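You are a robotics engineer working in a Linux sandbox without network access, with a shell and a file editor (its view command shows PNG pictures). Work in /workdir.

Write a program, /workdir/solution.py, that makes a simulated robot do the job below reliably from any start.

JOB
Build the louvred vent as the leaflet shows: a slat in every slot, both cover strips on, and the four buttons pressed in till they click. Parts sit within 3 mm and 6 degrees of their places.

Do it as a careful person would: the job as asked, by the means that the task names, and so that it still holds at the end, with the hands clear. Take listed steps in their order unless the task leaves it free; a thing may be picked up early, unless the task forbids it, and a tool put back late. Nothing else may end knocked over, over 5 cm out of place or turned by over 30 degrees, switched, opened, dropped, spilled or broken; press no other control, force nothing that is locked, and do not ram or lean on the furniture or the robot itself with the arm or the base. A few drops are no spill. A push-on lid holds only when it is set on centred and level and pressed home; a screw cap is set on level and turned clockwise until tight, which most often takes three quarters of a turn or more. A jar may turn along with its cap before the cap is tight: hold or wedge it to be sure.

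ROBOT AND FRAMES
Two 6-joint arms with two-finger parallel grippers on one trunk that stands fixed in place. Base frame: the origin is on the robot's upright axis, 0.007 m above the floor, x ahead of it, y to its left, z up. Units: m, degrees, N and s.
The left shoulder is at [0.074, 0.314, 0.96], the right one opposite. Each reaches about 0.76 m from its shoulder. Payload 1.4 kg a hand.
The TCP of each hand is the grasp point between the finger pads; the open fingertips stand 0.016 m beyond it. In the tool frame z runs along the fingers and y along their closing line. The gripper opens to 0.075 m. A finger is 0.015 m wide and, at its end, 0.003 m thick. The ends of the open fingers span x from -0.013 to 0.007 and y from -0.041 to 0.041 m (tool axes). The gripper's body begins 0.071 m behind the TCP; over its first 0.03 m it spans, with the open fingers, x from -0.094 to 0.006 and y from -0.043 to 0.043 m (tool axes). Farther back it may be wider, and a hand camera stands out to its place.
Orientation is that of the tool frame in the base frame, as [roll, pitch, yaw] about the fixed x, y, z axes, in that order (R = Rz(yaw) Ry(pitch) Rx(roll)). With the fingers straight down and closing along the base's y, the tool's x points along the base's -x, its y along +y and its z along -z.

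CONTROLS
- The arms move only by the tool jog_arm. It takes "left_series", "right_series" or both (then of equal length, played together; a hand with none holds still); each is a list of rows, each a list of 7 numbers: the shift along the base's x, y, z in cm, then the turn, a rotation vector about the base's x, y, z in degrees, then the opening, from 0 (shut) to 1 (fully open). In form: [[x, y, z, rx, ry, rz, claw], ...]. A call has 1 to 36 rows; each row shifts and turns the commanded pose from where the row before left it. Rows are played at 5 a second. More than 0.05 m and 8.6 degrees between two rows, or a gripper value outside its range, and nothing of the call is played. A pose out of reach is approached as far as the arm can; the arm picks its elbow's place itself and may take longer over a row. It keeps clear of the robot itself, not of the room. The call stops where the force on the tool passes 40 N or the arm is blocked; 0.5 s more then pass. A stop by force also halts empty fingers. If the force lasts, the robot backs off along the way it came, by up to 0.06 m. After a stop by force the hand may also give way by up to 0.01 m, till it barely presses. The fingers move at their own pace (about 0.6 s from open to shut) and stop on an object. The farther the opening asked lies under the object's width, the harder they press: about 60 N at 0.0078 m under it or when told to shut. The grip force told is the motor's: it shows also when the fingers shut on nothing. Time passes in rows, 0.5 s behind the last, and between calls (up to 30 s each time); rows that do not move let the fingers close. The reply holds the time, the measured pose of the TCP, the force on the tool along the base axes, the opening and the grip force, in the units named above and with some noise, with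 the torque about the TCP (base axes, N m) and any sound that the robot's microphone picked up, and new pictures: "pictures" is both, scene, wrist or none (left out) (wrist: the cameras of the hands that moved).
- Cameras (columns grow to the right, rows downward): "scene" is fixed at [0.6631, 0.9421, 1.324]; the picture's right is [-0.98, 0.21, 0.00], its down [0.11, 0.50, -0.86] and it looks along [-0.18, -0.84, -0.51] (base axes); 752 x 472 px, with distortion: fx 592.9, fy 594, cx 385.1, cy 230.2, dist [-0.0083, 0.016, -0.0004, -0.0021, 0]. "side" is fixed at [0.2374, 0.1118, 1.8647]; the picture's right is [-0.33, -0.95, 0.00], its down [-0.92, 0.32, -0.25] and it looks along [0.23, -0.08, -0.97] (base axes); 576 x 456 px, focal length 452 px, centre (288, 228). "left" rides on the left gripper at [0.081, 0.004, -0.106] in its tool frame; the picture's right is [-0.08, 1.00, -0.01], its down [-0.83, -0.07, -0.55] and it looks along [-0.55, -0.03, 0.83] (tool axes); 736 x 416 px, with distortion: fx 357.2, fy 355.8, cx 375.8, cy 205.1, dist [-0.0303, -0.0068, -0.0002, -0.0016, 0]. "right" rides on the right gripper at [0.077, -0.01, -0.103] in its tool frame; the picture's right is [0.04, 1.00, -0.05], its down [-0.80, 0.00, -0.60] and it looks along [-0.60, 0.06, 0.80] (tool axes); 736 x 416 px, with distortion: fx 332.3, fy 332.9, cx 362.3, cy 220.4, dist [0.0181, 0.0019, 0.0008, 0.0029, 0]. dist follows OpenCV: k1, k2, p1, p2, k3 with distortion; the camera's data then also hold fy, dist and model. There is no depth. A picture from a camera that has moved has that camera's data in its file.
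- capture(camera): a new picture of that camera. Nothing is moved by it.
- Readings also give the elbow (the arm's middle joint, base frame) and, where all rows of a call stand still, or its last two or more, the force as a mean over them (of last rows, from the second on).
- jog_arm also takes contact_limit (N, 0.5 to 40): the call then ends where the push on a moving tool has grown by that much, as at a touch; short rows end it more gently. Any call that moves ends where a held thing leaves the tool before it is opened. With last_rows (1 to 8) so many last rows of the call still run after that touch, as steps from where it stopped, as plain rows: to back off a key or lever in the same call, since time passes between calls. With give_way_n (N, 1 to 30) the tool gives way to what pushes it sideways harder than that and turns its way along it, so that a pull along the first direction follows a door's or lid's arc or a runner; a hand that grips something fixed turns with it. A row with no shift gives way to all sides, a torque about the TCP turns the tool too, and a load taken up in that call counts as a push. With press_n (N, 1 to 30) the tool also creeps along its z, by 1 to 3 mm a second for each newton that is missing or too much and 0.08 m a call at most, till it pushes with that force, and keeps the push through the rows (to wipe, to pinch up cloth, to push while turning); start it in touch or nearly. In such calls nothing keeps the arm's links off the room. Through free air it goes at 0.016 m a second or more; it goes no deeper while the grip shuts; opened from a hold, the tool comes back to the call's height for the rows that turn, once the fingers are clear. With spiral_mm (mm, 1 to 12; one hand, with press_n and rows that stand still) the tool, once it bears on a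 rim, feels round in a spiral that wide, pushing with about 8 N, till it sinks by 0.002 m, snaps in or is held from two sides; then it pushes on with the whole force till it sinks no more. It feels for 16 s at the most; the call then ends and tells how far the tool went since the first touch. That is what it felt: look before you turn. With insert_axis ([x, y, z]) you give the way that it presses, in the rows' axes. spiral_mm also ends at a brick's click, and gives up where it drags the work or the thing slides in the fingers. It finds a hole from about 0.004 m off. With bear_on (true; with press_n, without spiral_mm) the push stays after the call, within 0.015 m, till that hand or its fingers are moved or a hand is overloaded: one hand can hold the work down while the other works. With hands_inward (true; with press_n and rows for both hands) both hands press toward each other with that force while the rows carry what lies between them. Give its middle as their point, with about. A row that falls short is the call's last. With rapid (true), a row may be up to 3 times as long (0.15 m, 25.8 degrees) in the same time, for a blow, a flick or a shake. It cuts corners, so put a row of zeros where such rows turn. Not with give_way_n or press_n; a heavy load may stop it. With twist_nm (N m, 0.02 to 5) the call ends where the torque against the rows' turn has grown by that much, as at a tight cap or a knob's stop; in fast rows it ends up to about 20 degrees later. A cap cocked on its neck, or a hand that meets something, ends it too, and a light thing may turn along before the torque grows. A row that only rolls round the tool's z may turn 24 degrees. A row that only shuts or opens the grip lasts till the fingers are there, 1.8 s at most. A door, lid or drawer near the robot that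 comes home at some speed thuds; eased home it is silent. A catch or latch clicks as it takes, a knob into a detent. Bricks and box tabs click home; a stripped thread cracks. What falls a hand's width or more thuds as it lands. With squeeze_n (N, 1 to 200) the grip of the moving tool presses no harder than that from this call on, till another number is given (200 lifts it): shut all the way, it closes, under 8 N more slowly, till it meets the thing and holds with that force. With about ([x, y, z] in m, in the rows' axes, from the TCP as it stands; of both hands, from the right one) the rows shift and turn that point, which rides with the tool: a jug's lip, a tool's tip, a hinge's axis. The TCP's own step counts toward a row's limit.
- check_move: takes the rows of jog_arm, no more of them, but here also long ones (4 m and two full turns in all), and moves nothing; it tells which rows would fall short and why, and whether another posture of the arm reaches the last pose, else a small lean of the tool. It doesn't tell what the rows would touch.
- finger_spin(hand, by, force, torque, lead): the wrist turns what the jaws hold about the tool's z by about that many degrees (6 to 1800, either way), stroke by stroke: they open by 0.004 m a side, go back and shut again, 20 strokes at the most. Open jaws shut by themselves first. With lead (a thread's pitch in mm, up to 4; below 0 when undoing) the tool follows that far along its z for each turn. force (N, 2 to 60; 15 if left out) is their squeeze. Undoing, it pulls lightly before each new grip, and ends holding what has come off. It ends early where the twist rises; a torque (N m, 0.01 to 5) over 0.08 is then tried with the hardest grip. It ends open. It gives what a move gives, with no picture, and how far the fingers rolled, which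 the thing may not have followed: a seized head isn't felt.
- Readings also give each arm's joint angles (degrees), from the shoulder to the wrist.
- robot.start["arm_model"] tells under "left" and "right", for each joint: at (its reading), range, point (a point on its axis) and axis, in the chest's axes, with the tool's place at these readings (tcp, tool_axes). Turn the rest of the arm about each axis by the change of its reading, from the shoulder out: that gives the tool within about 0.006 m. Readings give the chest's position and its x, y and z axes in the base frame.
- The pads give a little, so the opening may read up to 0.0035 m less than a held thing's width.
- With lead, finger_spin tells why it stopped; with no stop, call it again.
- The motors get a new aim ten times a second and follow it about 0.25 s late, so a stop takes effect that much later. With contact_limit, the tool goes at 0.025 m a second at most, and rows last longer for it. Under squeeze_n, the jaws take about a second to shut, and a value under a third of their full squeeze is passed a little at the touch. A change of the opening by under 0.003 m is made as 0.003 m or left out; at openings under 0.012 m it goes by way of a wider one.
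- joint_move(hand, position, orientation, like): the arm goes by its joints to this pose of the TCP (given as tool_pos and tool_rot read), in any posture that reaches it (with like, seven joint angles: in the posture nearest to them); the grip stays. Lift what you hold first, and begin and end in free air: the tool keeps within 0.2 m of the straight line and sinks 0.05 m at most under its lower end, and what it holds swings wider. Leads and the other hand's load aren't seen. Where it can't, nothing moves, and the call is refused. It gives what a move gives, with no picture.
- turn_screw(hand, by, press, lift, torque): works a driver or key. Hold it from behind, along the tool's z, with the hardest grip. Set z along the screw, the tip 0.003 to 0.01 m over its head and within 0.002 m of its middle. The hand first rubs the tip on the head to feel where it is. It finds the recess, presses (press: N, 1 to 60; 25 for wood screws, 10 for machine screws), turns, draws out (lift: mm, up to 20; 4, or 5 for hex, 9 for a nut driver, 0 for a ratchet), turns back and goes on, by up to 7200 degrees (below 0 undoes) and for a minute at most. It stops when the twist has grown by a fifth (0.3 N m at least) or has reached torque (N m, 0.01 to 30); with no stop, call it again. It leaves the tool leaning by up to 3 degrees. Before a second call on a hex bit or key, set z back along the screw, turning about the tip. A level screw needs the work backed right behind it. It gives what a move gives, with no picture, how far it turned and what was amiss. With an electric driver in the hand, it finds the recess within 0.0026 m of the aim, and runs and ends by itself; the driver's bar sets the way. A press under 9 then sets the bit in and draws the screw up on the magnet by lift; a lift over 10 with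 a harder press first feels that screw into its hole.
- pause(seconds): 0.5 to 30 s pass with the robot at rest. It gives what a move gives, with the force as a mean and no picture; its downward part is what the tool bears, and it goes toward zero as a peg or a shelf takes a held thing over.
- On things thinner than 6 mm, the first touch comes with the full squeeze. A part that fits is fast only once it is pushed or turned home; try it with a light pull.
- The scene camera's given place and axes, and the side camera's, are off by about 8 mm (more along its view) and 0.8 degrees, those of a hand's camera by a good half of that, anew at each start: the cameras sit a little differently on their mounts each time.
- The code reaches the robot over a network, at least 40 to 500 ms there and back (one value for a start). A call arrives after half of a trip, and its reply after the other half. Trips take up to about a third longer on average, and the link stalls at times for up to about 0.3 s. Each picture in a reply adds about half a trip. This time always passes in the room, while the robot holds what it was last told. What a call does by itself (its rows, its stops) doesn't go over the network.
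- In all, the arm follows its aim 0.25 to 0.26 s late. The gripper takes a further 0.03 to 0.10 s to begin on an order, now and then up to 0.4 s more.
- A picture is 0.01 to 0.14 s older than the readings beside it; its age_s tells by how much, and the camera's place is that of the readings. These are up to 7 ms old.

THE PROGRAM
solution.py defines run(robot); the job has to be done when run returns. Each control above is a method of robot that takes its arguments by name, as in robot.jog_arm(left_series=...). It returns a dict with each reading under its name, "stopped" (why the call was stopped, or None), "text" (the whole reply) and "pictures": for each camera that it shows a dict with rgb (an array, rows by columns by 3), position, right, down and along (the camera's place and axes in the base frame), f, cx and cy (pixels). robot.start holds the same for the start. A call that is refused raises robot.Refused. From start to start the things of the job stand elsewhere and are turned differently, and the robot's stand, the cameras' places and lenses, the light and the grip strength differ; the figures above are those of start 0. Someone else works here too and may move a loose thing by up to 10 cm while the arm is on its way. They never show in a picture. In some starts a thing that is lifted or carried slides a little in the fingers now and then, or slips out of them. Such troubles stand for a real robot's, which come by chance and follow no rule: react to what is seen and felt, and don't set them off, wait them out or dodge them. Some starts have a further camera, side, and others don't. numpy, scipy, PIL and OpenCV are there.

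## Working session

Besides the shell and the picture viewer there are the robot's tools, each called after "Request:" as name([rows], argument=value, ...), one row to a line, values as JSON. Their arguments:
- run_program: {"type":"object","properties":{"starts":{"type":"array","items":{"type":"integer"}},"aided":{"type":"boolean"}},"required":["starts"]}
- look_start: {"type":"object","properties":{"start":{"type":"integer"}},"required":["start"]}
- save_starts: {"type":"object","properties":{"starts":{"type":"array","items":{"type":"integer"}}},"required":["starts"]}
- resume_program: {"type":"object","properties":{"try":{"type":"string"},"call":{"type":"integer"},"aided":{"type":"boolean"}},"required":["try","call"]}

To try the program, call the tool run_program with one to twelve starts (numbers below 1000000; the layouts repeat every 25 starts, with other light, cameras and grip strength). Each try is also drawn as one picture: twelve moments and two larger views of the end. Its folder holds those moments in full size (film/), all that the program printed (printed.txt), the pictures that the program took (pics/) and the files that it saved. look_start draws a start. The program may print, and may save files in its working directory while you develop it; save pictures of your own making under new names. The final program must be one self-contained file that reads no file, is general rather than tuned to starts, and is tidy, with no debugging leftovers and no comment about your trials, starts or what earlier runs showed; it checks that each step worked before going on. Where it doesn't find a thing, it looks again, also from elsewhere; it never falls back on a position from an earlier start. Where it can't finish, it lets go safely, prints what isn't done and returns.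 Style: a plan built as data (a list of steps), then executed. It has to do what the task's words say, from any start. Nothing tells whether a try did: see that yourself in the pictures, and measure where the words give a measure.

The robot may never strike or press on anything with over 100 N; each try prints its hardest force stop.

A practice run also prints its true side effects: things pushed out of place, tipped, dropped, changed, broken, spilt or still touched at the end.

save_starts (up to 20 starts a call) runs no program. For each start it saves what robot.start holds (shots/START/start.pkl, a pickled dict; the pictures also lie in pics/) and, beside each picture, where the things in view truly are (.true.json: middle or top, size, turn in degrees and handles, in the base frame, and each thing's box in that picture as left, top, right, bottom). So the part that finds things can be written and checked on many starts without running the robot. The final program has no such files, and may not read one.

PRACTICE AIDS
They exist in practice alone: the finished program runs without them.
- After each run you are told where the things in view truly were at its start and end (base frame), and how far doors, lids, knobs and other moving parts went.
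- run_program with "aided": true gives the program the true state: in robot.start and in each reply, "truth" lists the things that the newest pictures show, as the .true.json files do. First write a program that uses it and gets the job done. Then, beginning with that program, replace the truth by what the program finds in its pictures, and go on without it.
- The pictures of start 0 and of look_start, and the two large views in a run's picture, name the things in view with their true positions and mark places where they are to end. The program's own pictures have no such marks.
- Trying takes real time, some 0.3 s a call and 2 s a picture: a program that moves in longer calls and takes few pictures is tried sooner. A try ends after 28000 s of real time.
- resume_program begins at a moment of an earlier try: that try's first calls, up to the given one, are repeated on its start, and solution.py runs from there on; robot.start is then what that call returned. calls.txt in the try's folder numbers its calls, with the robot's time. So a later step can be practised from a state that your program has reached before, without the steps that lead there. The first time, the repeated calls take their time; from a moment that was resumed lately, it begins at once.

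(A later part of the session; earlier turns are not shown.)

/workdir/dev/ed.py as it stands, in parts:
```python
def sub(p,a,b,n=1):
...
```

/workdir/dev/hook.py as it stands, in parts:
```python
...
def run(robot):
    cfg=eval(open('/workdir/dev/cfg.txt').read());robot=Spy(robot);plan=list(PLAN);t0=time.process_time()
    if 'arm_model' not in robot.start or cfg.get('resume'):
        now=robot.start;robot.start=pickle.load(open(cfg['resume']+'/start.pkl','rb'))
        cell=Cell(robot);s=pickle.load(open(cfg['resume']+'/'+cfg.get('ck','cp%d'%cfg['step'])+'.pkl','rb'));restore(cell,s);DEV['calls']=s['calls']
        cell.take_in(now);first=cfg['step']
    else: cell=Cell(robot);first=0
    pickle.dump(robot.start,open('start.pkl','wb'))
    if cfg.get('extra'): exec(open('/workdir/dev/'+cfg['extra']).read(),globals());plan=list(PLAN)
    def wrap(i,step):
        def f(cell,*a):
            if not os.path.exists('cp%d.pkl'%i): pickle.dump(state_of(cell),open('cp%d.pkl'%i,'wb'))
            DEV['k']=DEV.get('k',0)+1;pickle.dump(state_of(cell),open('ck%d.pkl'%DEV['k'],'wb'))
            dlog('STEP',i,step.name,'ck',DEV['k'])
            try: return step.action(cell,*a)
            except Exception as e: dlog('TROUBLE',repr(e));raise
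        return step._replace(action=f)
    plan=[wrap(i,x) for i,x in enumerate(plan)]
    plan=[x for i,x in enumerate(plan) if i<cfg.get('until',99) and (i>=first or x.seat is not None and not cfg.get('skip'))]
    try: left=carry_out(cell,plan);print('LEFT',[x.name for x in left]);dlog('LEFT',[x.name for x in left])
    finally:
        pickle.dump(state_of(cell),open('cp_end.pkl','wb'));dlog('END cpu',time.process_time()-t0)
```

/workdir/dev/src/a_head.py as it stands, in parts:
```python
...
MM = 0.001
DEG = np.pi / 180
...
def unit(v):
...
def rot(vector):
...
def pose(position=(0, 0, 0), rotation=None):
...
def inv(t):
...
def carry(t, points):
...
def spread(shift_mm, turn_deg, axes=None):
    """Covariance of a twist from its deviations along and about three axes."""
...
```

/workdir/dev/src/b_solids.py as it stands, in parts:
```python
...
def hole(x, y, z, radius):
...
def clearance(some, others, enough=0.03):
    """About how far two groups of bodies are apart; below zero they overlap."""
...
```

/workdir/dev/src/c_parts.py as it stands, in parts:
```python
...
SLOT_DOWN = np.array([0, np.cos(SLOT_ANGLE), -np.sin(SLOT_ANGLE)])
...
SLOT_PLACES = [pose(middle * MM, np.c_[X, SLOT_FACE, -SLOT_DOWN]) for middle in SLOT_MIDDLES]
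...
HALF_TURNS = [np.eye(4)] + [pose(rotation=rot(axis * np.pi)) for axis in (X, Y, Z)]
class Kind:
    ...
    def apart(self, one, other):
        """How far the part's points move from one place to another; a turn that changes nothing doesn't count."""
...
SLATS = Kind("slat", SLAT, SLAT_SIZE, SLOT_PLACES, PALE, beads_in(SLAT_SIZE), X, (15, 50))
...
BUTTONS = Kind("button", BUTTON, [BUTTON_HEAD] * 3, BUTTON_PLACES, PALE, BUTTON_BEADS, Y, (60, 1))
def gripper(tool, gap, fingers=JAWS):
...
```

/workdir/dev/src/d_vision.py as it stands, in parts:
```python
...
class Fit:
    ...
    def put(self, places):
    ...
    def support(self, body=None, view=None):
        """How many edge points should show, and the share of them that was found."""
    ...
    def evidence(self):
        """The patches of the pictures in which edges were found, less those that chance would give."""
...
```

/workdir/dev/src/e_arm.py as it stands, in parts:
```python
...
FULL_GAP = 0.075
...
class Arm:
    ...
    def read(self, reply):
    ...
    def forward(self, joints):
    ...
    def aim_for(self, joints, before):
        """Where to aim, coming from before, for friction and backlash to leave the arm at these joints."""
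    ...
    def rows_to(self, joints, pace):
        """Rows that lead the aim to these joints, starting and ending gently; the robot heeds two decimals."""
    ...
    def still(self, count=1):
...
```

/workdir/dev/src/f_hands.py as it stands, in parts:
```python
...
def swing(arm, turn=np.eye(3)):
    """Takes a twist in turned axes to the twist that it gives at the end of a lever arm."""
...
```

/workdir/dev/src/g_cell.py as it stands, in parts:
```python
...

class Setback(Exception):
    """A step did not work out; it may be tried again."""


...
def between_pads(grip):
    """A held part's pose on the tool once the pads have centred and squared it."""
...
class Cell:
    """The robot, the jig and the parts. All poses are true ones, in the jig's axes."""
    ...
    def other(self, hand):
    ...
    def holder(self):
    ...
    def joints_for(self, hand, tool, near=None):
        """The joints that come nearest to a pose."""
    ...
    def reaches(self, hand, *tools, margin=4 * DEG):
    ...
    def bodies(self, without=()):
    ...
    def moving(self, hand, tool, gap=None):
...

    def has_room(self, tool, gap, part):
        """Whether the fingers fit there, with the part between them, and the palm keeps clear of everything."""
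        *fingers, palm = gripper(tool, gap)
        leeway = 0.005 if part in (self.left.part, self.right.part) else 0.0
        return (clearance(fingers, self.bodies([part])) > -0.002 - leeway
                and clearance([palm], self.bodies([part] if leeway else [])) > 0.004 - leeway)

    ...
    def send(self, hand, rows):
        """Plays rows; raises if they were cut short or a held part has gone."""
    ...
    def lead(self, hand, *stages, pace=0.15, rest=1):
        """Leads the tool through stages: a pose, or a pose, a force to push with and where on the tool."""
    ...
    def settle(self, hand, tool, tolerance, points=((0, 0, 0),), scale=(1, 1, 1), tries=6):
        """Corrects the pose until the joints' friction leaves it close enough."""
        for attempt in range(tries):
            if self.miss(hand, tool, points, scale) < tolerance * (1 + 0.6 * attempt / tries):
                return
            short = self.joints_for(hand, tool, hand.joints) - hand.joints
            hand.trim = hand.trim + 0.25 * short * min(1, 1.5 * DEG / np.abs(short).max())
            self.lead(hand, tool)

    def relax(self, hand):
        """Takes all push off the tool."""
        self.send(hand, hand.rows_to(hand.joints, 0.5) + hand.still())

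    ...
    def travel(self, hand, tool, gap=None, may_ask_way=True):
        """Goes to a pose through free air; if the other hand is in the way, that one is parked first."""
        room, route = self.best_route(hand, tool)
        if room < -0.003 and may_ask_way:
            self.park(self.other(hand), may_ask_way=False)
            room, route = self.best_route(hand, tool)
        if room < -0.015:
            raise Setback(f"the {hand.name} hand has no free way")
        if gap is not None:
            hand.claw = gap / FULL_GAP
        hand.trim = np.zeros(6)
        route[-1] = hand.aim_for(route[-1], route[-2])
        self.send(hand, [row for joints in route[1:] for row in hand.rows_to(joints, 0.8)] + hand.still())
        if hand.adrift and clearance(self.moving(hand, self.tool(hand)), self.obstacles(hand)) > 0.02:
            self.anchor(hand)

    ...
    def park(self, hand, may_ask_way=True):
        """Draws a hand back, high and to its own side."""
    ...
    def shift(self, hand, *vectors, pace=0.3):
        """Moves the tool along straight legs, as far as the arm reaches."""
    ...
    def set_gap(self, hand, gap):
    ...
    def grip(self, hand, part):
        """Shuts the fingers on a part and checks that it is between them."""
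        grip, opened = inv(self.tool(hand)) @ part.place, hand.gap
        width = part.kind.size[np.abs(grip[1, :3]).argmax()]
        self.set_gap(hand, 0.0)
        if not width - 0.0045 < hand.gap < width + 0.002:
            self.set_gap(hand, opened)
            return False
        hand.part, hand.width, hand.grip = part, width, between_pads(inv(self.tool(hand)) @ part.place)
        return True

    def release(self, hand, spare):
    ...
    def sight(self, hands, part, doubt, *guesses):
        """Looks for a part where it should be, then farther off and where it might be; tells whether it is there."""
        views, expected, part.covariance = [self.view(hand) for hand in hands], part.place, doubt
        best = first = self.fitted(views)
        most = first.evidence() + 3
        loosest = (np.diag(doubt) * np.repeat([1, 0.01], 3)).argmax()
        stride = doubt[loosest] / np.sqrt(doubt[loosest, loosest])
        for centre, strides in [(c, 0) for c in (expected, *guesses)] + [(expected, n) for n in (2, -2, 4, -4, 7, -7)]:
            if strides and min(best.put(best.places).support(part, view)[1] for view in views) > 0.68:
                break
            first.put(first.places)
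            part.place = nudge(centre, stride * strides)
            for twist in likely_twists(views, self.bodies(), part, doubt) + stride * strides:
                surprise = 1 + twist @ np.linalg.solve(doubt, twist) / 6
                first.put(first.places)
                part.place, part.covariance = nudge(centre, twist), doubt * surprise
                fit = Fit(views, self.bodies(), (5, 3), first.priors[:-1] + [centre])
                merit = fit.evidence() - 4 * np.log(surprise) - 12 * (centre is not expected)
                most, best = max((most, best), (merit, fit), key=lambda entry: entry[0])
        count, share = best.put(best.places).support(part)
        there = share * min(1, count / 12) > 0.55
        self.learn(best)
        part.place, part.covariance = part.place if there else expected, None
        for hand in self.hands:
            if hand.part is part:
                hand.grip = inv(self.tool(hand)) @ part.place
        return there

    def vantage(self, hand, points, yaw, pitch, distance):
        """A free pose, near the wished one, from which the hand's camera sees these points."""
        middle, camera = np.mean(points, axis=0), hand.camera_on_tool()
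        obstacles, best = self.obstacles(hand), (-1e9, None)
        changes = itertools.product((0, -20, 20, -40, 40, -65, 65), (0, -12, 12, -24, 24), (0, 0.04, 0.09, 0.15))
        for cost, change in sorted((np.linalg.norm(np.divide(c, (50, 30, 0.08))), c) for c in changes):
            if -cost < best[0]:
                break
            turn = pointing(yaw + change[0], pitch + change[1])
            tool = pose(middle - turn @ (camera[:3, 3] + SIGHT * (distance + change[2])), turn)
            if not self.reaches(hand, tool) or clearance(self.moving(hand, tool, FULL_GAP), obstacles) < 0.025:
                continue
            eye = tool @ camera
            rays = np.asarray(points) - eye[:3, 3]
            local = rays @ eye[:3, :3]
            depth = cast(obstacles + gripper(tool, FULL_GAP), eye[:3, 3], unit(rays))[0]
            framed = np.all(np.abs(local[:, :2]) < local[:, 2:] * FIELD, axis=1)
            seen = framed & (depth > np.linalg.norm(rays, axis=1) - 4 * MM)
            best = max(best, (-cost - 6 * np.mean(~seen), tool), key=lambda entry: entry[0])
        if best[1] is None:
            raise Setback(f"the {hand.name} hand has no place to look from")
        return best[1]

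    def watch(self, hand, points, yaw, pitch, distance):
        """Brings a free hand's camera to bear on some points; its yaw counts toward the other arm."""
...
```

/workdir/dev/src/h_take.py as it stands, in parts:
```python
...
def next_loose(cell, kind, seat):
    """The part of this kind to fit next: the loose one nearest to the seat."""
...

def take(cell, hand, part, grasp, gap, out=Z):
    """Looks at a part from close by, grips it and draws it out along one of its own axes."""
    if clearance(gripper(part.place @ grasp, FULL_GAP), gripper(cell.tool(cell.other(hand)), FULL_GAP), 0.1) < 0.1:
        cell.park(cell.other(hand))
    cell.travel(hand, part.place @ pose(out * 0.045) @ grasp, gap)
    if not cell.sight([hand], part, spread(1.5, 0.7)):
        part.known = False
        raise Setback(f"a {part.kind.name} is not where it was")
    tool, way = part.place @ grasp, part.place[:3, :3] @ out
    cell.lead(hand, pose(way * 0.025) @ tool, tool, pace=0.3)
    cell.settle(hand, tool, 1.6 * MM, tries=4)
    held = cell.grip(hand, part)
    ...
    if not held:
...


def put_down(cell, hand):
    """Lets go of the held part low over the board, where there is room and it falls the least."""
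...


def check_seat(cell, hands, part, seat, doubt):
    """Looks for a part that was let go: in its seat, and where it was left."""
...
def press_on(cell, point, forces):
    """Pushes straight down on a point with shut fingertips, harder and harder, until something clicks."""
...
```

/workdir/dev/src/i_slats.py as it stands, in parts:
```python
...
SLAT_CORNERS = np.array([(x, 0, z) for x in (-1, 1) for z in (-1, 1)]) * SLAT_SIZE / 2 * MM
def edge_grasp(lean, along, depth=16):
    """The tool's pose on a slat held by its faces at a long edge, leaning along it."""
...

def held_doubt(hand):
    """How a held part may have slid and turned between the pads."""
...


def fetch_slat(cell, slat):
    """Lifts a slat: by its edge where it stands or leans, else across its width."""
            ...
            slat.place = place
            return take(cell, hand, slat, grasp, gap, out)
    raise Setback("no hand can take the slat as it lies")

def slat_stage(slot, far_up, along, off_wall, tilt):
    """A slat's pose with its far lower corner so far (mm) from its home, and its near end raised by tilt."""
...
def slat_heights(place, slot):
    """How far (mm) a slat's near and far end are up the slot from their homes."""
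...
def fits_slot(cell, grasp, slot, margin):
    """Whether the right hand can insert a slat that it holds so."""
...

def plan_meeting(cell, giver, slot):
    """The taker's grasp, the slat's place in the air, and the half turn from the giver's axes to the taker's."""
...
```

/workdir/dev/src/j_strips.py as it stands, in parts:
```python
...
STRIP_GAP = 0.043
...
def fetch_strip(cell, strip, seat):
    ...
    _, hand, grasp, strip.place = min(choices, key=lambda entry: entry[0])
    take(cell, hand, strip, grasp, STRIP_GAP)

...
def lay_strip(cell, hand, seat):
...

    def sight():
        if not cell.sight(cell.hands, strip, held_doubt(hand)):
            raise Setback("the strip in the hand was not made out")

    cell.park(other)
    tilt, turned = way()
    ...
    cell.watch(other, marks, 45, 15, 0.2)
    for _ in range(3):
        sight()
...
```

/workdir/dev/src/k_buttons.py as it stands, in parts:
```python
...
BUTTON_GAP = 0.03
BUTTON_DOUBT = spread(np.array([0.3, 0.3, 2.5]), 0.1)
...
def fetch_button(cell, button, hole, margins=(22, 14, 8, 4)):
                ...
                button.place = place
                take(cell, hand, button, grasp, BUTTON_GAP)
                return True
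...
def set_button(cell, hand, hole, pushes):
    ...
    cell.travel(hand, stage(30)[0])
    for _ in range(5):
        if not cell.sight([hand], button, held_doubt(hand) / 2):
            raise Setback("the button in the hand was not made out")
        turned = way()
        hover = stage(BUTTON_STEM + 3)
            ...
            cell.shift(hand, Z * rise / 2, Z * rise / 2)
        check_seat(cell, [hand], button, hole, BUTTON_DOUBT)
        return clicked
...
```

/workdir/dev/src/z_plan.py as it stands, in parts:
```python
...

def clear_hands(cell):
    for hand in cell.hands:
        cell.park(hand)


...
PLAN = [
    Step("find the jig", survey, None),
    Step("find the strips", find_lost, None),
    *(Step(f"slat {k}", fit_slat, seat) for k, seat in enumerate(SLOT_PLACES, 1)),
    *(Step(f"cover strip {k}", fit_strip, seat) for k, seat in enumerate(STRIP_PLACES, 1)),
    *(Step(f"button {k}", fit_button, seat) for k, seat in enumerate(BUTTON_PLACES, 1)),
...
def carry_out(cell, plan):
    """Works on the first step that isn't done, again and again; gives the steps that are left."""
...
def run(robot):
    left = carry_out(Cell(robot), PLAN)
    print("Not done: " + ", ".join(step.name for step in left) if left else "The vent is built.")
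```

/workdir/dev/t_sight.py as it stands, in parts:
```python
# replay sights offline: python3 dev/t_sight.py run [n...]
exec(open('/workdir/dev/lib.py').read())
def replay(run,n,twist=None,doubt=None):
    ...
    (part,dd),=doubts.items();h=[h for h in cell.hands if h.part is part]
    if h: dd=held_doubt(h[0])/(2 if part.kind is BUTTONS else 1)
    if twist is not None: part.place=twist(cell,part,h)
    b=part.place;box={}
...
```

```bash
cd /workdir && python3 - <<'E'
exec(open('dev/ed.py').read())
sub('src/g_cell.py','''            if strides and min(best.put(best.places).support(part, view)[1] for view in views) > 0.68:
''','''            if strides and np.mean([best.put(best.places).support(part, view)[1] for view in views]) > 0.68:
''')
sub('src/g_cell.py','''            short = self.joints_for(hand, tool, hand.joints) - hand.joints
            hand.trim''','''            short = self.joints_for(hand, tool, hand.joints) - hand.joints
            self.check_arrival(hand, hand.joints + short)
            hand.trim''')
sub('src/g_cell.py','''    def relax(self, hand):''','''    def check_arrival(self, hand, joints):
        if np.linalg.norm((hand.forward(joints) - hand.reading)[:3, 3]) > 0.018:
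            self.relax(hand)
            raise Setback(f"the {hand.name} hand was held up")

    def relax(self, hand):''')
sub('src/g_cell.py','''        route[-1] = hand.aim_for(route[-1], route[-2])
        self.send(hand, [row for joints in route[1:] for row in hand.rows_to(joints, 0.8)] + hand.still())
''','''        aims = route[1:-1] + [hand.aim_for(route[-1], route[-2])]
        self.send(hand, [row for aim in aims for row in hand.rows_to(aim, 0.8)] + hand.still())
        self.check_arrival(hand, route[-1])
''')
# take
s=open('dev/src/h_take.py').read()
a=s.index('def take(');b=s.index('def put_down')
s=s[:a]+'''def take(cell, hand, part, grasp, gap, doubt, out=Z):
    """Looks at a part from close by, grips it and draws it out along one of its own axes."""
    if clearance(gripper(part.place @ grasp, FULL_GAP), gripper(cell.tool(cell.other(hand)), FULL_GAP), 0.1) < 0.1:
        cell.park(cell.other(hand))
    expected = part.place
    cell.travel(hand, expected @ pose(out * 0.045) @ grasp, gap)
    part.known = cell.sight([hand], part, doubt)
    if not part.known or part.kind.apart(part.place, expected) > 0.012:
        raise Setback(f"a {part.kind.name} is not where it was")
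    tool, way = part.place @ grasp, part.place[:3, :3] @ out
    try:
        cell.lead(hand, pose(way * 0.025) @ tool, tool, pace=0.3)
        cell.settle(hand, tool, 1.6 * MM, tries=4)
        cell.grip(hand, part)
    finally:
        cell.shift(hand, way * 0.022, way * 0.022, Z * 0.01)


'''+s[b:]
open('dev/src/h_take.py','w').write(s)
sub('src/g_cell.py','''            self.set_gap(hand, opened)
            return False
        hand.part, hand.width, hand.grip = part, width, between_pads(inv(self.tool(hand)) @ part.place)
        return True
''','''            self.set_gap(hand, opened)
            raise Setback(f"the {hand.name} hand missed a {part.kind.name}")
        hand.part, hand.width, hand.grip = part, width, between_pads(inv(self.tool(hand)) @ part.place)
''')
sub('src/g_cell.py','''    def vantage(self''','''    def sight_held(self, hand):
        """Measures with both cameras how a held part has slid and turned between the pads."""
        tool = self.tool(hand)
        lever = swing(hand.part.place[:3, 3] - carry(tool, Z * 0.008), tool[:3, :3])
        if not self.sight(self.hands, hand.part, lever @ SLIDE @ lever.T):
            raise Setback(f"the {hand.part.kind.name} in the {hand.name} hand was not made out")

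    def vantage(self''')
sub('src/g_cell.py','''cell

class Setback''','''cell

SLIDE = spread(np.array([2.5, 0.9, 2.5]), np.array([0.8, 3.5, 0.8]))


class Setback''')
s=open('dev/src/i_slats.py').read()
a=s.index('def held_doubt');b=s.index('def fetch_slat');s=s[:a]+s[b:]
a=s.index('def plan_meeting')
s=s[:a]+'''def overlooking(taker, place, grasp):
    """The pose from which the taker sees the upper face of a slat that is held out to it."""
    return place @ pose(rotation=rot(X * taker.side * 35 * DEG)) @ pose(Z * 0.075) @ grasp


def plan_meeting(cell, giver, slot):
    """The taker's grasp, the slat's place in the air, and the half turn from the giver's axes to the taker's."""
    taker = cell.other(giver)
    middle = carry(inv(cell.calibration.jig), (0.53, 0.02, 0.75)) * [1, 1, 0] + Z * 0.18
    for along, margin, lean in itertools.product((-8, -25, 10, -38), (20, 12, 5), (22, 27, 32, 37, 42)):
        grasp = edge_grasp(lean, along)
        if taker is cell.right and not fits_slot(cell, grasp, slot, margin * DEG):
            continue
        turns = [turn for turn in HALF_TURNS
                 if clearance(gripper(turn @ grasp, 0.03), gripper(inv(giver.grip), giver.gap)) > 0.003]
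        for ahead, yaw, roll, turn in itertools.product((0, 0.05), (0, 20, -20), (90, 65, 115), turns):
            place = pose(middle + (X + Z) * ahead, rot(Z * yaw * DEG) @ rot(-X * taker.side * roll * DEG))
            held = place @ turn @ inv(giver.grip)
            way_in = overlooking(taker, place, grasp), place @ pose(Z * 0.04) @ grasp, place @ grasp
            if (cell.reaches(giver, held) and cell.reaches(taker, *way_in)
                    and clearance(gripper(held, FULL_GAP) + gripper(way_in[2], FULL_GAP),
                                  cell.bodies([giver.part])) > 0.02):
                return grasp, place, turn
    raise Setback("the hands cannot pass the slat")


def hand_over(cell, giver, slot):
    """The other hand takes the slat in the air, by a long edge."""
    taker, slat = cell.other(giver), giver.part
    grasp, meeting, turn = plan_meeting(cell, giver, slot)
    giver.grip, slat.place = giver.grip @ turn, slat.place @ turn
    waiting = overlooking(taker, meeting, grasp)
    if clearance(gripper(waiting, FULL_GAP), cell.moving(giver, cell.tool(giver)), 0.05) < 0.05:
        cell.park(giver)
    cell.travel(taker, waiting, gap=0.06)
    cell.travel(giver, meeting @ inv(giver.grip))
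    cell.sight_held(giver)
    tool, way = slat.place @ grasp, slat.place[:3, 2]
    if clearance(gripper(tool, 0.03), gripper(cell.tool(giver), giver.gap)) < 0 or not cell.reaches(taker, tool, margin=0):
        raise Setback("the slat has slid in the fingers")
    taker.claw = 0.03 / FULL_GAP
    try:
        cell.lead(taker, pose(way * 0.04) @ tool, pose(way * 0.02) @ tool, tool, pace=0.35)
        cell.settle(taker, tool, 1.5 * MM, tries=3)
        cell.grip(taker, slat)
    except Setback:
        cell.shift(taker, way * 0.04)
        raise
    cell.release(giver, 0.025)
    out = -cell.tool(giver)[:3, 2]
    out = unit(out - slat.place[:3, 0] * (out @ slat.place[:3, 0]))
    cell.shift(giver, out * 0.035, (Y * giver.side + Z * 0.4) * 0.06, pace=0.6)


def insert_slat(cell, slot):
    """Dips the far corner into its slot, slides it against the slot's end, then swings the near end in."""
    hand, slat = cell.right, cell.right.part
    stop = 30 if slot is SLOT_PLACES[0] else 18     # at the first slot the end rail is in the fingers' way

    def stage(far_up, along, off_wall, tilt, push=(0, 0, 0)):
        place = slat_stage(slot, far_up, along, off_wall, tilt)
        return place @ inv(hand.grip), slot[:3, :3] @ push, carry(hand.grip, SLAT_CORNERS[2])

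    cell.travel(hand, stage(62, -2.3, 14, 3)[0])
    marks = np.r_[carry(slat.place, SLAT_CORNERS), carry(slot, SLAT_CORNERS[[1, 3]]) + (0, 0.025, 0.006)]
    cell.watch(cell.left, marks, 70, 18, 0.22)
    cell.sight_held(hand)
    if not fits_slot(cell, inv(hand.grip), slot, 0.0):
        raise Setback("the slat has slid in the fingers")
    try:
        hover = stage(50.5, -2.3, 5.2, 3)
        cell.lead(hand, hover)
        cell.settle(hand, hover[0], 1.1 * MM, carry(hand.grip, SLAT_CORNERS[[0, 2]]), (1, 0.7, 0.5))
        cell.lead(hand, stage(43, -2.3, -0.6, 3), stage(41, 1.5, -0.8, 3, (1.2, 0, 0)),
                  stage(35, 1.0, -0.8, 1.5, (1.2, 0, 0)), stage(stop, 0.5, -0.3, 0.3), pace=0.08)
        for sway in (1, -1, 1, -1, None):
            cell.sight_held(hand)
            heights = slat_heights(slat.place, slot)
            astray = np.abs(carry(inv(slot) @ slat.place, SLAT_CORNERS[[0, 2]])[:, 1]).max() > 6 * MM
            if heights.max() < stop + 4.5 and not astray:
                break
            if astray or sway is None:
                raise Setback("the slat did not enter its slot")
            shove = stage(heights[1] - 2, 0, 0, 0, (1.5 * sway, 0.5 * sway, -1.5))
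            cell.lead(hand, shove, stage(stop, 0, 0, 0), pace=0.08)
        cell.relax(hand)
        cell.release(hand, 0.008)
    finally:
        way_out = np.clip(52 - slat_heights(slat.place, slot).min(), 5, 40) if hand.part else 25
        cell.shift(hand, -SLOT_DOWN * way_out * MM, Z * (0.02 if hand.part else 0.05))


def fit_slat(cell, slot):
    slat = next_loose(cell, SLATS, slot)
    hands, doubt = cell.hands, spread(np.array([0.5, 0.4, 6]), np.array([0.7, 1, 0.2]), slot[:3, :3])
    if cell.holder() or SLATS.apart(slat.place, slot) > 12 * MM:
        if not cell.holder():
            fetch_slat(cell, slat)
        if cell.right.part and not fits_slot(cell, inv(cell.right.grip), slot, 0.0):
            hand_over(cell, cell.right, slot)
        if cell.left.part:
            hand_over(cell, cell.left, slot)
        insert_slat(cell, slot)
    else:
        ends = carry(slat.place, [(x, 0, 0.02 * np.sign(slat.place[2, 2])) for x in (-0.04, 0.04)])
        hands = [press_on(cell, ends[ends[:, 2].argmax()], (2, 5))[0]]
    check_seat(cell, hands, slat, slot, doubt)
    if slat_heights(slat.place, slot).max() > 1.8 or SLATS.apart(slat.place, slot) > 5 * MM:
        raise Setback("the slat is not home")
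    slat.seat = slat.place = slot
'''
s=s.replace("take(cell, hand, slat, grasp, gap, out)","take(cell, hand, slat, grasp, gap, spread(1.5, 1), out)")
open('dev/src/i_slats.py','w').write(s)

sub('src/j_strips.py',"take(cell, hand, strip, grasp, STRIP_GAP)","take(cell, hand, strip, grasp, STRIP_GAP, spread(1.5, 0.7))")
sub('src/j_strips.py','''    def sight():
        if not cell.sight(cell.hands, strip, held_doubt(hand)):
            raise Setback("the strip in the hand was not made out")

''','')
sub('src/j_strips.py',"    sight()\n","    cell.sight_held(hand)\n",2)
sub('src/j_strips.py',"for _ in range(3):","for _ in range(4):")
sub('src/k_buttons.py',"take(cell, hand, button, grasp, BUTTON_GAP)","take(cell, hand, button, grasp, BUTTON_GAP, spread(0.4, 1))")
sub('src/k_buttons.py','''    for _ in range(5):
        if not cell.sight([hand], button, held_doubt(hand) / 2):
            raise Setback("the button in the hand was not made out")
''','''    cell.watch(cell.other(hand), hole[:3, 3] + np.outer((0.003, 0.012, 0.022), Z), 60, 20, 0.2)
    for _ in range(5):
        cell.sight_held(hand)
''')
sub('src/k_buttons.py',"        check_seat(cell, [hand], button, hole, BUTTON_DOUBT)","        check_seat(cell, cell.hands, button, hole, BUTTON_DOUBT)")
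sub('src/z_plan.py','''def clear_hands(cell):
''','''def clear_hands(cell):
    if cell.holder():
        put_down(cell, cell.holder())
''')
sub('src/z_plan.py','''    left = carry_out(Cell(robot), PLAN)
''','''    cell = Cell(robot)
    left = carry_out(cell, PLAN[:-1]) + carry_out(cell, PLAN[-1:])
''')
sub('t_sight.py',"    if h: dd=held_doubt(h[0])/(2 if part.kind is BUTTONS else 1)\n","    if h: t=cell.tool(h[0]);lv=swing(part.place[:3,3]-carry(t,Z*.008),t[:3,:3]);dd=lv@SLIDE@lv.T\n")
sub('hook.py',"left=carry_out(cell,plan);","left=carry_out(cell,plan[:-1])+carry_out(cell,plan[-1:]) if plan[-1].name=='clear the hands' else carry_out(cell,plan);")
E
python3 dev/dry.py 0 11 > /tmp/a.txt & python3 dev/dry.py 12 24 > /tmp/b.txt; wait; cat /tmp/a.txt /tmp/b.txt; python3 dev/build.py dev/hook.py
```

```text
0 ok [] sim 702 cpu 36 worst -7 slat 7 insert_slat ('l', 8, -96, 39) []
1 ok [] sim 691 cpu 31 worst 5 button 2 set_button ('r', 28, -38, 38) []
2 ok [] sim 668 cpu 25 worst 4 button 3 set_button ('r', 12, -39, 39) []
3 ok [] sim 694 cpu 35 worst 3 button 3 set_button ('r', 28, -67, 33) []
4 ok [] sim 686 cpu 33 worst 5 button 1 set_button ('r', 16, -40, 38) []
5 ok [] sim 691 cpu 30 worst 3 button 3 set_button ('r', 16, -39, 37) []
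6 ok [] sim 695 cpu 31 worst 5 button 2 set_button ('r', 12, -97, 39) []
7 ok [] sim 686 cpu 29 worst 3 button 3 set_button ('r', 20, -36, 27) []
8 ok [] sim 687 cpu 31 worst 3 button 1 set_button ('r', 16, -41, 39) []
9 ok [] sim 689 cpu 30 worst 3 button 1 set_button ('r', 20, -39, 33) []
10 ok [] sim 670 cpu 25 worst 2 button 1 set_button ('r', 8, -39, 38) []
11 ok [] sim 680 cpu 29 worst 3 button 1 set_button ('r', 28, -35, 21) []
12 ok [] sim 694 cpu 32 worst 2 button 1 set_button ('r', 28, -40, 40) []
13 ok [] sim 694 cpu 29 worst 3 button 3 set_button ('r', 16, -40, 38) []
14 ok [] sim 662 cpu 27 worst 2 button 1 set_button ('r', 12, -41, 40) []
15 ok [] sim 656 cpu 26 worst 5 button 4 set_button ('r', 16, -39, 34) []
16 ok [] sim 682 cpu 29 worst 3 button 1 set_button ('r', 12, -69, 38) []
17 ok [] sim 702 cpu 38 worst 2 button 3 set_button ('l', 16, -92, 39) []
18 ok [] sim 659 cpu 26 worst 2 button 1 set_button ('r', 12, -39, 37) []
19 ok [] sim 687 cpu 30 worst 5 button 1 set_button ('r', 12, -69, 40) []
20 ok [] sim 686 cpu 31 worst 5 button 2 set_button ('r', 28, -69, 31) []
21 ok [] sim 697 cpu 30 worst 3 button 3 set_button ('r', 12, -71, 39) []
22 ok [] sim 675 cpu 26 worst 2 button 1 set_button ('r', 8, -38, 36) []
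23 ok [] sim 648 cpu 27 worst 2 button 1 set_button ('r', 16, -36, 34) []
24 ok [] sim 681 cpu 33 worst 3 button 3 set_button ('r', 24, -37, 33) []
```

```bash
cd /workdir && python3 - <<'E'
exec(open('dev/ed.py').read())
sub('src/g_cell.py','''        if room < -0.003 and may_ask_way:
''','''        if may_ask_way and (room < -0.003 or self.crowded(hand, tool, 0.012)):
''')
sub('src/g_cell.py','''    def has_room(self''','''    def crowded(self, hand, tool, distance):
        """Whether the hand would there be within this distance of the other hand."""
        other = self.other(hand)
        return clearance(self.moving(hand, tool), self.moving(other, self.tool(other)), distance) < distance

    def has_room(self''')
sub('src/h_take.py',"    if clearance(gripper(part.place @ grasp, FULL_GAP), gripper(cell.tool(cell.other(hand)), FULL_GAP), 0.1) < 0.1:","    if cell.crowded(hand, part.place @ grasp, 0.12):")
sub('src/i_slats.py',"    if clearance(gripper(waiting, FULL_GAP), cell.moving(giver, cell.tool(giver)), 0.05) < 0.05:","    if cell.crowded(taker, waiting, 0.07):")
sub('src/i_slats.py','''    if clearance(gripper(tool, 0.03), gripper(cell.tool(giver), giver.gap)) < 0 or not cell.reaches(taker, tool, margin=0):
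''','''    if not (can_share(giver, grasp, 0.0) and cell.reaches(taker, tool, margin=0.0)):
''')
sub('src/i_slats.py','''        turns = [turn for turn in HALF_TURNS
                 if clearance(gripper(turn @ grasp, 0.03), gripper(inv(giver.grip), giver.gap)) > 0.003]
''','''        turns = [turn for turn in HALF_TURNS if can_share(giver, turn @ grasp, 0.003)]
''')
sub('src/i_slats.py','''def overlooking(''','''def can_share(giver, grasp, room):
    return clearance(gripper(grasp, 0.03), gripper(inv(giver.grip), giver.gap)) > room


def overlooking(''')
E
python3 dev/dry.py 0 0; python3 dev/build.py dev/hook.py
```

```text
0 ok [] sim 705 cpu 33 worst 5 button 2 set_button ('l', 8, -96, 39) []
```

Request:
run_program(starts=[0,2,3,4,5,6,7,8], aided=true)

```text
start 0: the program ran to its end; ended at 958 s after 418 calls; force stops 0; side effects: none; picture: runs/021_start0/film.png
truly, at the start (base frame, m): louvre slat middle [0.496, 0.471, 0.77], turned 96.0 degrees; louvre slat middle [0.5, 0.439, 0.77], turned 96.0 degrees; louvre slat middle [0.503, 0.407, 0.77], turned 96.0 degrees; louvre slat middle [0.507, 0.375, 0.77], turned 96.0 degrees; louvre slat middle [0.51, 0.343, 0.77], turned 96.0 degrees; louvre slat middle [0.514, 0.312, 0.77], turned 96.0 degrees; louvre slat middle [0.517, 0.28, 0.77], turned 96.0 degrees; cover strip middle [0.562, -0.108, 0.756], turned -170.0 degrees; cover strip middle [0.554, -0.192, 0.756], turned -170.0 degrees; beech button middle [0.491, -0.26, 0.762], turned 94.0 degrees; beech button middle [0.54, -0.255, 0.762], turned -25.0 degrees; beech button middle [0.59, -0.249, 0.762], turned -38.0 degrees; beech button middle [0.64, -0.244, 0.762], turned -54.0 degrees
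truly, at the end (base frame, m): louvre slat middle [0.526, 0.194, 0.765], turned -84.0 degrees; louvre slat middle [0.53, 0.162, 0.765], turned -84.0 degrees; louvre slat middle [0.533, 0.13, 0.765], turned -84.0 degrees; louvre slat middle [0.537, 0.098, 0.765], turned -84.0 degrees; louvre slat middle [0.54, 0.067, 0.765], turned -84.0 degrees; louvre slat middle [0.544, 0.035, 0.765], turned -84.0 degrees; louvre slat middle [0.547, 0.003, 0.765], turned -84.0 degrees; cover strip middle [0.618, 0.108, 0.79], turned 96.0 degrees; cover strip middle [0.455, 0.09, 0.79], turned -84.0 degrees; beech button middle [0.442, 0.207, 0.791], turned 142.0 degrees; beech button middle [0.468, -0.028, 0.791], turned 2.0 degrees; beech button middle [0.631, -0.01, 0.791], turned -16.0 degrees; beech button middle [0.605, 0.225, 0.791], turned 0.0 degrees; louvre frame middle [0.537, 0.099, 0.768], turned -84.0 degrees
LEFT []

start 2: the program ran to its end; ended at 939 s after 426 calls; force stops 0; side effects: none; picture: runs/021_start2/film.png
truly, at the start (base frame, m): louvre slat middle [0.535, 0.285, 0.782], turned 92.0 degrees; louvre slat middle [0.536, 0.253, 0.782], turned 92.0 degrees; louvre slat middle [0.537, 0.221, 0.782], turned 92.0 degrees; louvre slat middle [0.538, 0.189, 0.782], turned 92.0 degrees; louvre slat middle [0.539, 0.157, 0.782], turned 92.0 degrees; louvre slat middle [0.541, 0.125, 0.782], turned 92.0 degrees; louvre slat middle [0.542, 0.093, 0.782], turned 92.0 degrees; cover strip middle [0.529, -0.289, 0.768], turned 173.0 degrees; cover strip middle [0.523, -0.363, 0.768], turned -177.0 degrees; beech button middle [0.476, -0.443, 0.774], turned -140.0 degrees; beech button middle [0.526, -0.442, 0.774], turned 148.0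 degrees; beech button middle [0.576, -0.44, 0.774], turned -162.0 degrees; beech button middle [0.626, -0.438, 0.774], turned 104.0 degrees
truly, at the end (base frame, m): louvre slat middle [0.545, 0.007, 0.777], turned -88.0 degrees; louvre slat middle [0.546, -0.025, 0.777], turned -88.0 degrees; louvre slat middle [0.547, -0.057, 0.777], turned -88.0 degrees; louvre slat middle [0.548, -0.089, 0.777], turned -88.0 degrees; louvre slat middle [0.549, -0.121, 0.777], turned -88.0 degrees; louvre slat middle [0.551, -0.153, 0.777], turned -88.0 degrees; louvre slat middle [0.552, -0.185, 0.777], turned -88.0 degrees; cover strip middle [0.63, -0.085, 0.802], turned -88.0 degrees; cover strip middle [0.466, -0.092, 0.802], turned -88.0 degrees; beech button middle [0.462, 0.026, 0.803], turned -82.0 degrees; beech button middle [0.471, -0.21, 0.803], turned 178.0 degrees; beech button middle [0.635, -0.204, 0.803], turned -137.0 degrees; beech button middle [0.626, 0.032, 0.803], turned 152.0 degrees; louvre frame middle [0.548, -0.089, 0.78], turned -88.0 degrees
LEFT []

start 3: the program ran to its end; ended at 393 s after 161 calls; force stops 0; side effects: none; picture: runs/021_start3/film.png
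truly, at the start (base frame, m): louvre slat middle [0.538, 0.421, 0.782], turned 95.0 degrees; louvre slat middle [0.541, 0.389, 0.782], turned 95.0 degrees; louvre slat middle [0.543, 0.357, 0.782], turned 95.0 degrees; louvre slat middle [0.546, 0.325, 0.782], turned 95.0 degrees; louvre slat middle [0.548, 0.293, 0.782], turned 95.0 degrees; louvre slat middle [0.551, 0.262, 0.782], turned 95.0 degrees; louvre slat middle [0.553, 0.23, 0.782], turned 95.0 degrees; cover strip middle [0.589, -0.136, 0.768], turned -178.0 degrees; cover strip middle [0.567, -0.207, 0.768], turned -174.0 degrees; beech button middle [0.511, -0.309, 0.774], turned -23.0 degrees; beech button middle [0.56, -0.305, 0.774], turned 89.0 degrees; beech button middle [0.61, -0.302, 0.774], turned 57.0 degrees; beech button middle [0.66, -0.298, 0.774], turned 18.0 degrees
truly, at the end (base frame, m): louvre slat middle [0.538, 0.421, 0.782], turned 95.0 degrees; louvre slat middle [0.541, 0.389, 0.782], turned 95.0 degrees; louvre slat middle [0.543, 0.357, 0.782], turned 95.0 degrees; louvre slat middle [0.54, 0.325, 0.782], turned 94.0 degrees; louvre slat middle [0.57, 0.016, 0.777], turned -85.0 degrees; louvre slat middle [0.573, -0.016, 0.777], turned -85.0 degrees; louvre slat middle [0.575, -0.048, 0.777], turned -85.0 degrees; cover strip middle [0.589, -0.136, 0.768], turned -178.0 degrees; cover strip middle [0.567, -0.207, 0.768], turned -174.0 degrees; beech button middle [0.511, -0.309, 0.774], turned -23.0 degrees; beech button middle [0.56, -0.305, 0.774], turned 89.0 degrees; beech button middle [0.61, -0.302, 0.774], turned 57.0 degrees; beech button middle [0.66, -0.298, 0.774], turned 18.0 degrees
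slat 4: a slat slipped out of the left hand
slat 4: a slat is not where it was
slat 4: no hand can take the slat as it lies
slat 4: no hand can take the slat as it lies
LEFT ['slat 4', 'slat 5', 'slat 6', 'slat 7', 'cover strip 1', 'cover strip 2', 'button 1', 'button 2', 'button 3', 'button 4']

start 4: the program ran to its end; ended at 881 s after 423 calls; force stops 0; side effects: none; picture: runs/021_start4/film.png
truly, at the start (base frame, m): louvre slat middle [0.565, 0.384, 0.775], turned 88.0 degrees; louvre slat middle [0.564, 0.352, 0.775], turned 88.0 degrees; louvre slat middle [0.563, 0.32, 0.775], turned 88.0 degrees; louvre slat middle [0.562, 0.288, 0.775], turned 88.0 degrees; louvre slat middle [0.561, 0.256, 0.775], turned 88.0 degrees; louvre slat middle [0.56, 0.224, 0.775], turned 88.0 degrees; louvre slat middle [0.559, 0.192, 0.775], turned 88.0 degrees; cover strip middle [0.514, -0.187, 0.761], turned -168.0 degrees; cover strip middle [0.545, -0.266, 0.761], turned -177.0 degrees; beech button middle [0.458, -0.339, 0.767], turned -58.0 degrees; beech button middle [0.508, -0.341, 0.767], turned 73.0 degrees; beech button middle [0.558, -0.342, 0.767], turned -1.0 degrees; beech button middle [0.608, -0.344, 0.767], turned -94.0 degrees
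truly, at the end (base frame, m): louvre slat middle [0.556, 0.106, 0.77], turned -92.0 degrees; louvre slat middle [0.554, 0.074, 0.77], turned -92.0 degrees; louvre slat middle [0.553, 0.042, 0.77], turned -92.0 degrees; louvre slat middle [0.553, 0.01, 0.77], turned -92.0 degrees; louvre slat middle [0.552, -0.022, 0.77], turned -92.0 degrees; louvre slat middle [0.551, -0.054, 0.77], turned -92.0 degrees; louvre slat middle [0.55, -0.086, 0.77], turned -92.0 degrees; cover strip middle [0.635, 0.008, 0.795], turned -92.0 degrees; cover strip middle [0.471, 0.013, 0.795], turned -92.0 degrees; beech button middle [0.475, 0.13, 0.796], turned -9.0 degrees; beech button middle [0.467, -0.105, 0.796], turned 103.0 degrees; beech button middle [0.631, -0.11, 0.796], turned 24.0 degrees; beech button middle [0.638, 0.126, 0.796], turned -38.0 degrees
LEFT []

start 5: the program ran to its end; ended at 417 s after 171 calls; force stops 0; side effects: none; picture: runs/021_start5/film.png
truly, at the start (base frame, m): louvre slat middle [0.565, 0.356, 0.78], turned 90.0 degrees; louvre slat middle [0.565, 0.324, 0.78], turned 90.0 degrees; louvre slat middle [0.565, 0.292, 0.78], turned 90.0 degrees; louvre slat middle [0.565, 0.26, 0.78], turned 90.0 degrees; louvre slat middle [0.565, 0.228, 0.78], turned 90.0 degrees; louvre slat middle [0.565, 0.196, 0.78], turned 90.0 degrees; louvre slat middle [0.565, 0.164, 0.78], turned 90.0 degrees; cover strip middle [0.542, -0.225, 0.766], turned -167.0 degrees; cover strip middle [0.566, -0.294, 0.766], turned -173.0 degrees; beech button middle [0.48, -0.37, 0.772], turned -174.0 degrees; beech button middle [0.53, -0.37, 0.772], turned -72.0 degrees; beech button middle [0.58, -0.37, 0.772], turned 54.0 degrees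; beech button middle [0.63, -0.37, 0.772], turned 19.0 degrees
truly, at the end (base frame, m): louvre slat middle [0.565, 0.356, 0.78], turned 90.0 degrees; louvre slat middle [0.565, 0.324, 0.78], turned 90.0 degrees; louvre slat middle [0.565, 0.292, 0.78], turned 90.0 degrees; louvre slat middle [0.43, -0.118, 0.774], turned 0.0 degrees; louvre slat middle [0.565, -0.05, 0.775], turned -90.0 degrees; louvre slat middle [0.565, -0.082, 0.775], turned -90.0 degrees; louvre slat middle [0.565, -0.114, 0.775], turned -90.0 degrees; cover strip middle [0.542, -0.225, 0.766], turned -167.0 degrees; cover strip middle [0.566, -0.294, 0.766], turned -173.0 degrees; beech button middle [0.48, -0.37, 0.772], turned -174.0 degrees; beech button middle [0.53, -0.37, 0.772], turned -72.0 degrees; beech button middle [0.58, -0.37, 0.772], turned 54.0 degrees; beech button middle [0.63, -0.37, 0.772], turned 19.0 degrees
slat 1: the slat is not home
slat 4: the slat in the left hand was not made out
slat 4: the slat in the left hand was not made out
slat 4: the slat in the left hand was not made out
slat 4: the slat in the left hand was not made out
LEFT ['slat 4', 'slat 5', 'slat 6', 'slat 7', 'cover strip 1', 'cover strip 2', 'button 1', 'button 2', 'button 3', 'button 4']

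start 6: the program ran to its end; ended at 919 s after 427 calls; force stops 0; side effects: none; picture: runs/021_start6/film.png
truly, at the start (base frame, m): louvre slat middle [0.565, 0.389, 0.781], turned 88.0 degrees; louvre slat middle [0.564, 0.357, 0.781], turned 88.0 degrees; louvre slat middle [0.563, 0.325, 0.781], turned 88.0 degrees; louvre slat middle [0.562, 0.293, 0.781], turned 88.0 degrees; louvre slat middle [0.56, 0.261, 0.781], turned 88.0 degrees; louvre slat middle [0.559, 0.229, 0.781], turned 88.0 degrees; louvre slat middle [0.558, 0.197, 0.781], turned 88.0 degrees; cover strip middle [0.535, -0.179, 0.767], turned -175.0 degrees; cover strip middle [0.533, -0.267, 0.767], turned 176.0 degrees; beech button middle [0.452, -0.333, 0.773], turned -94.0 degrees; beech button middle [0.502, -0.335, 0.773], turned -47.0 degrees; beech button middle [0.552, -0.337, 0.773], turned -158.0 degrees; beech button middle [0.602, -0.339, 0.773], turned -97.0 degrees
truly, at the end (base frame, m): louvre slat middle [0.555, 0.111, 0.776], turned -92.0 degrees; louvre slat middle [0.553, 0.079, 0.776], turned -92.0 degrees; louvre slat middle [0.552, 0.047, 0.776], turned -92.0 degrees; louvre slat middle [0.551, 0.015, 0.776], turned -92.0 degrees; louvre slat middle [0.55, -0.017, 0.776], turned -92.0 degrees; louvre slat middle [0.548, -0.049, 0.776], turned -92.0 degrees; louvre slat middle [0.548, -0.081, 0.776], turned -92.0 degrees; cover strip middle [0.633, 0.012, 0.801], turned -92.0 degrees; cover strip middle [0.469, 0.019, 0.801], turned -92.0 degrees; beech button middle [0.473, 0.136, 0.802], turned -43.0 degrees; beech button middle [0.464, -0.1, 0.802], turned -16.0 degrees; beech button middle [0.628, -0.106, 0.802], turned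 -132.0 degrees; beech button middle [0.637, 0.13, 0.802], turned -42.0 degrees
LEFT []

start 7: the program ran to its end; ended at 1060 s after 404 calls; force stops 0; side effects: none; picture: runs/021_start7/film.png
truly, at the start (base frame, m): louvre slat middle [0.545, 0.312, 0.777], turned 93.0 degrees; louvre slat middle [0.546, 0.28, 0.777], turned 93.0 degrees; louvre slat middle [0.548, 0.248, 0.777], turned 93.0 degrees; louvre slat middle [0.55, 0.216, 0.777], turned -86.0 degrees; louvre slat middle [0.552, 0.184, 0.777], turned 93.0 degrees; louvre slat middle [0.554, 0.152, 0.777], turned 93.0 degrees; louvre slat middle [0.556, 0.12, 0.777], turned -87.0 degrees; cover strip middle [0.583, -0.263, 0.763], turned -168.0 degrees; cover strip middle [0.579, -0.348, 0.763], turned -171.0 degrees; beech button middle [0.504, -0.418, 0.77], turned 15.0 degrees; beech button middle [0.554, -0.415, 0.77], turned 113.0 degrees; beech button middle [0.604, -0.412, 0.77], turned 172.0 degrees; beech button middle [0.654, -0.409, 0.77], turned 76.0 degrees
truly, at the end (base frame, m): louvre slat middle [0.561, 0.034, 0.773], turned -86.0 degrees; louvre slat middle [0.563, 0.002, 0.773], turned -86.0 degrees; louvre slat middle [0.565, -0.03, 0.773], turned -86.0 degrees; louvre slat middle [0.567, -0.061, 0.773], turned 94.0 degrees; louvre slat middle [0.569, -0.093, 0.773], turned -86.0 degrees; louvre slat middle [0.571, -0.125, 0.773], turned -86.0 degrees; louvre slat middle [0.573, -0.157, 0.773], turned 94.0 degrees; cover strip middle [0.649, -0.056, 0.797], turned -87.0 degrees; cover strip middle [0.485, -0.066, 0.797], turned -87.0 degrees; beech button middle [0.478, 0.051, 0.799], turned 72.0 degrees; beech button middle [0.492,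 -0.184, 0.799], turned 140.0 degrees; beech button middle [0.656, -0.174, 0.799], turned -161.0 degrees; beech button middle [0.642, 0.062, 0.799], turned 132.0 degrees
LEFT []

start 8: the program ran to its end; ended at 720 s after 309 calls; force stops 0; side effects: none; picture: runs/021_start8/film.png
truly, at the start (base frame, m): louvre slat middle [0.53, 0.374, 0.768], turned 94.0 degrees; louvre slat middle [0.532, 0.342, 0.768], turned 94.0 degrees; louvre slat middle [0.534, 0.31, 0.768], turned 94.0 degrees; louvre slat middle [0.537, 0.278, 0.768], turned 94.0 degrees; louvre slat middle [0.539, 0.247, 0.768], turned 94.0 degrees; louvre slat middle [0.541, 0.215, 0.768], turned 94.0 degrees; louvre slat middle [0.543, 0.183, 0.768], turned 94.0 degrees; cover strip middle [0.549, -0.209, 0.754], turned -164.0 degrees; cover strip middle [0.569, -0.283, 0.754], turned -166.0 degrees; beech button middle [0.494, -0.356, 0.761], turned 54.0 degrees; beech button middle [0.544, -0.352, 0.761], turned -100.0 degrees; beech button middle [0.594, -0.349, 0.761], turned 33.0 degrees; beech button middle [0.643, -0.346, 0.761], turned -89.0 degrees
truly, at the end (base frame, m): louvre slat middle [0.549, 0.097, 0.764], turned -86.0 degrees; louvre slat middle [0.551, 0.065, 0.764], turned -86.0 degrees; louvre slat middle [0.553, 0.033, 0.764], turned -86.0 degrees; louvre slat middle [0.555, 0.001, 0.764], turned -86.0 degrees; louvre slat middle [0.557, -0.031, 0.764], turned -86.0 degrees; louvre slat middle [0.56, -0.063, 0.764], turned -86.0 degrees; louvre slat middle [0.562, -0.095, 0.764], turned -86.0 degrees; cover strip middle [0.638, 0.007, 0.788], turned -86.0 degrees; cover strip middle [0.474, -0.004, 0.788], turned -86.0 degrees;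 beech button middle [0.494, -0.356, 0.761], turned 54.0 degrees; beech button middle [0.544, -0.352, 0.761], turned -100.0 degrees; beech button middle [0.594, -0.349, 0.761], turned 33.0 degrees; beech button middle [0.56, -0.197, 0.749], turned 5.0 degrees
button 1: the left hand was stopped: None
button 1: the button has slid in the fingers
button 1: the button has slid in the fingers
button 1: the button has slid in the fingers
clear the hands: the right hand was held up
clear the hands: the right hand was held up
clear the hands: the right hand was held up
LEFT ['button 1', 'button 2', 'button 3', 'button 4']
```

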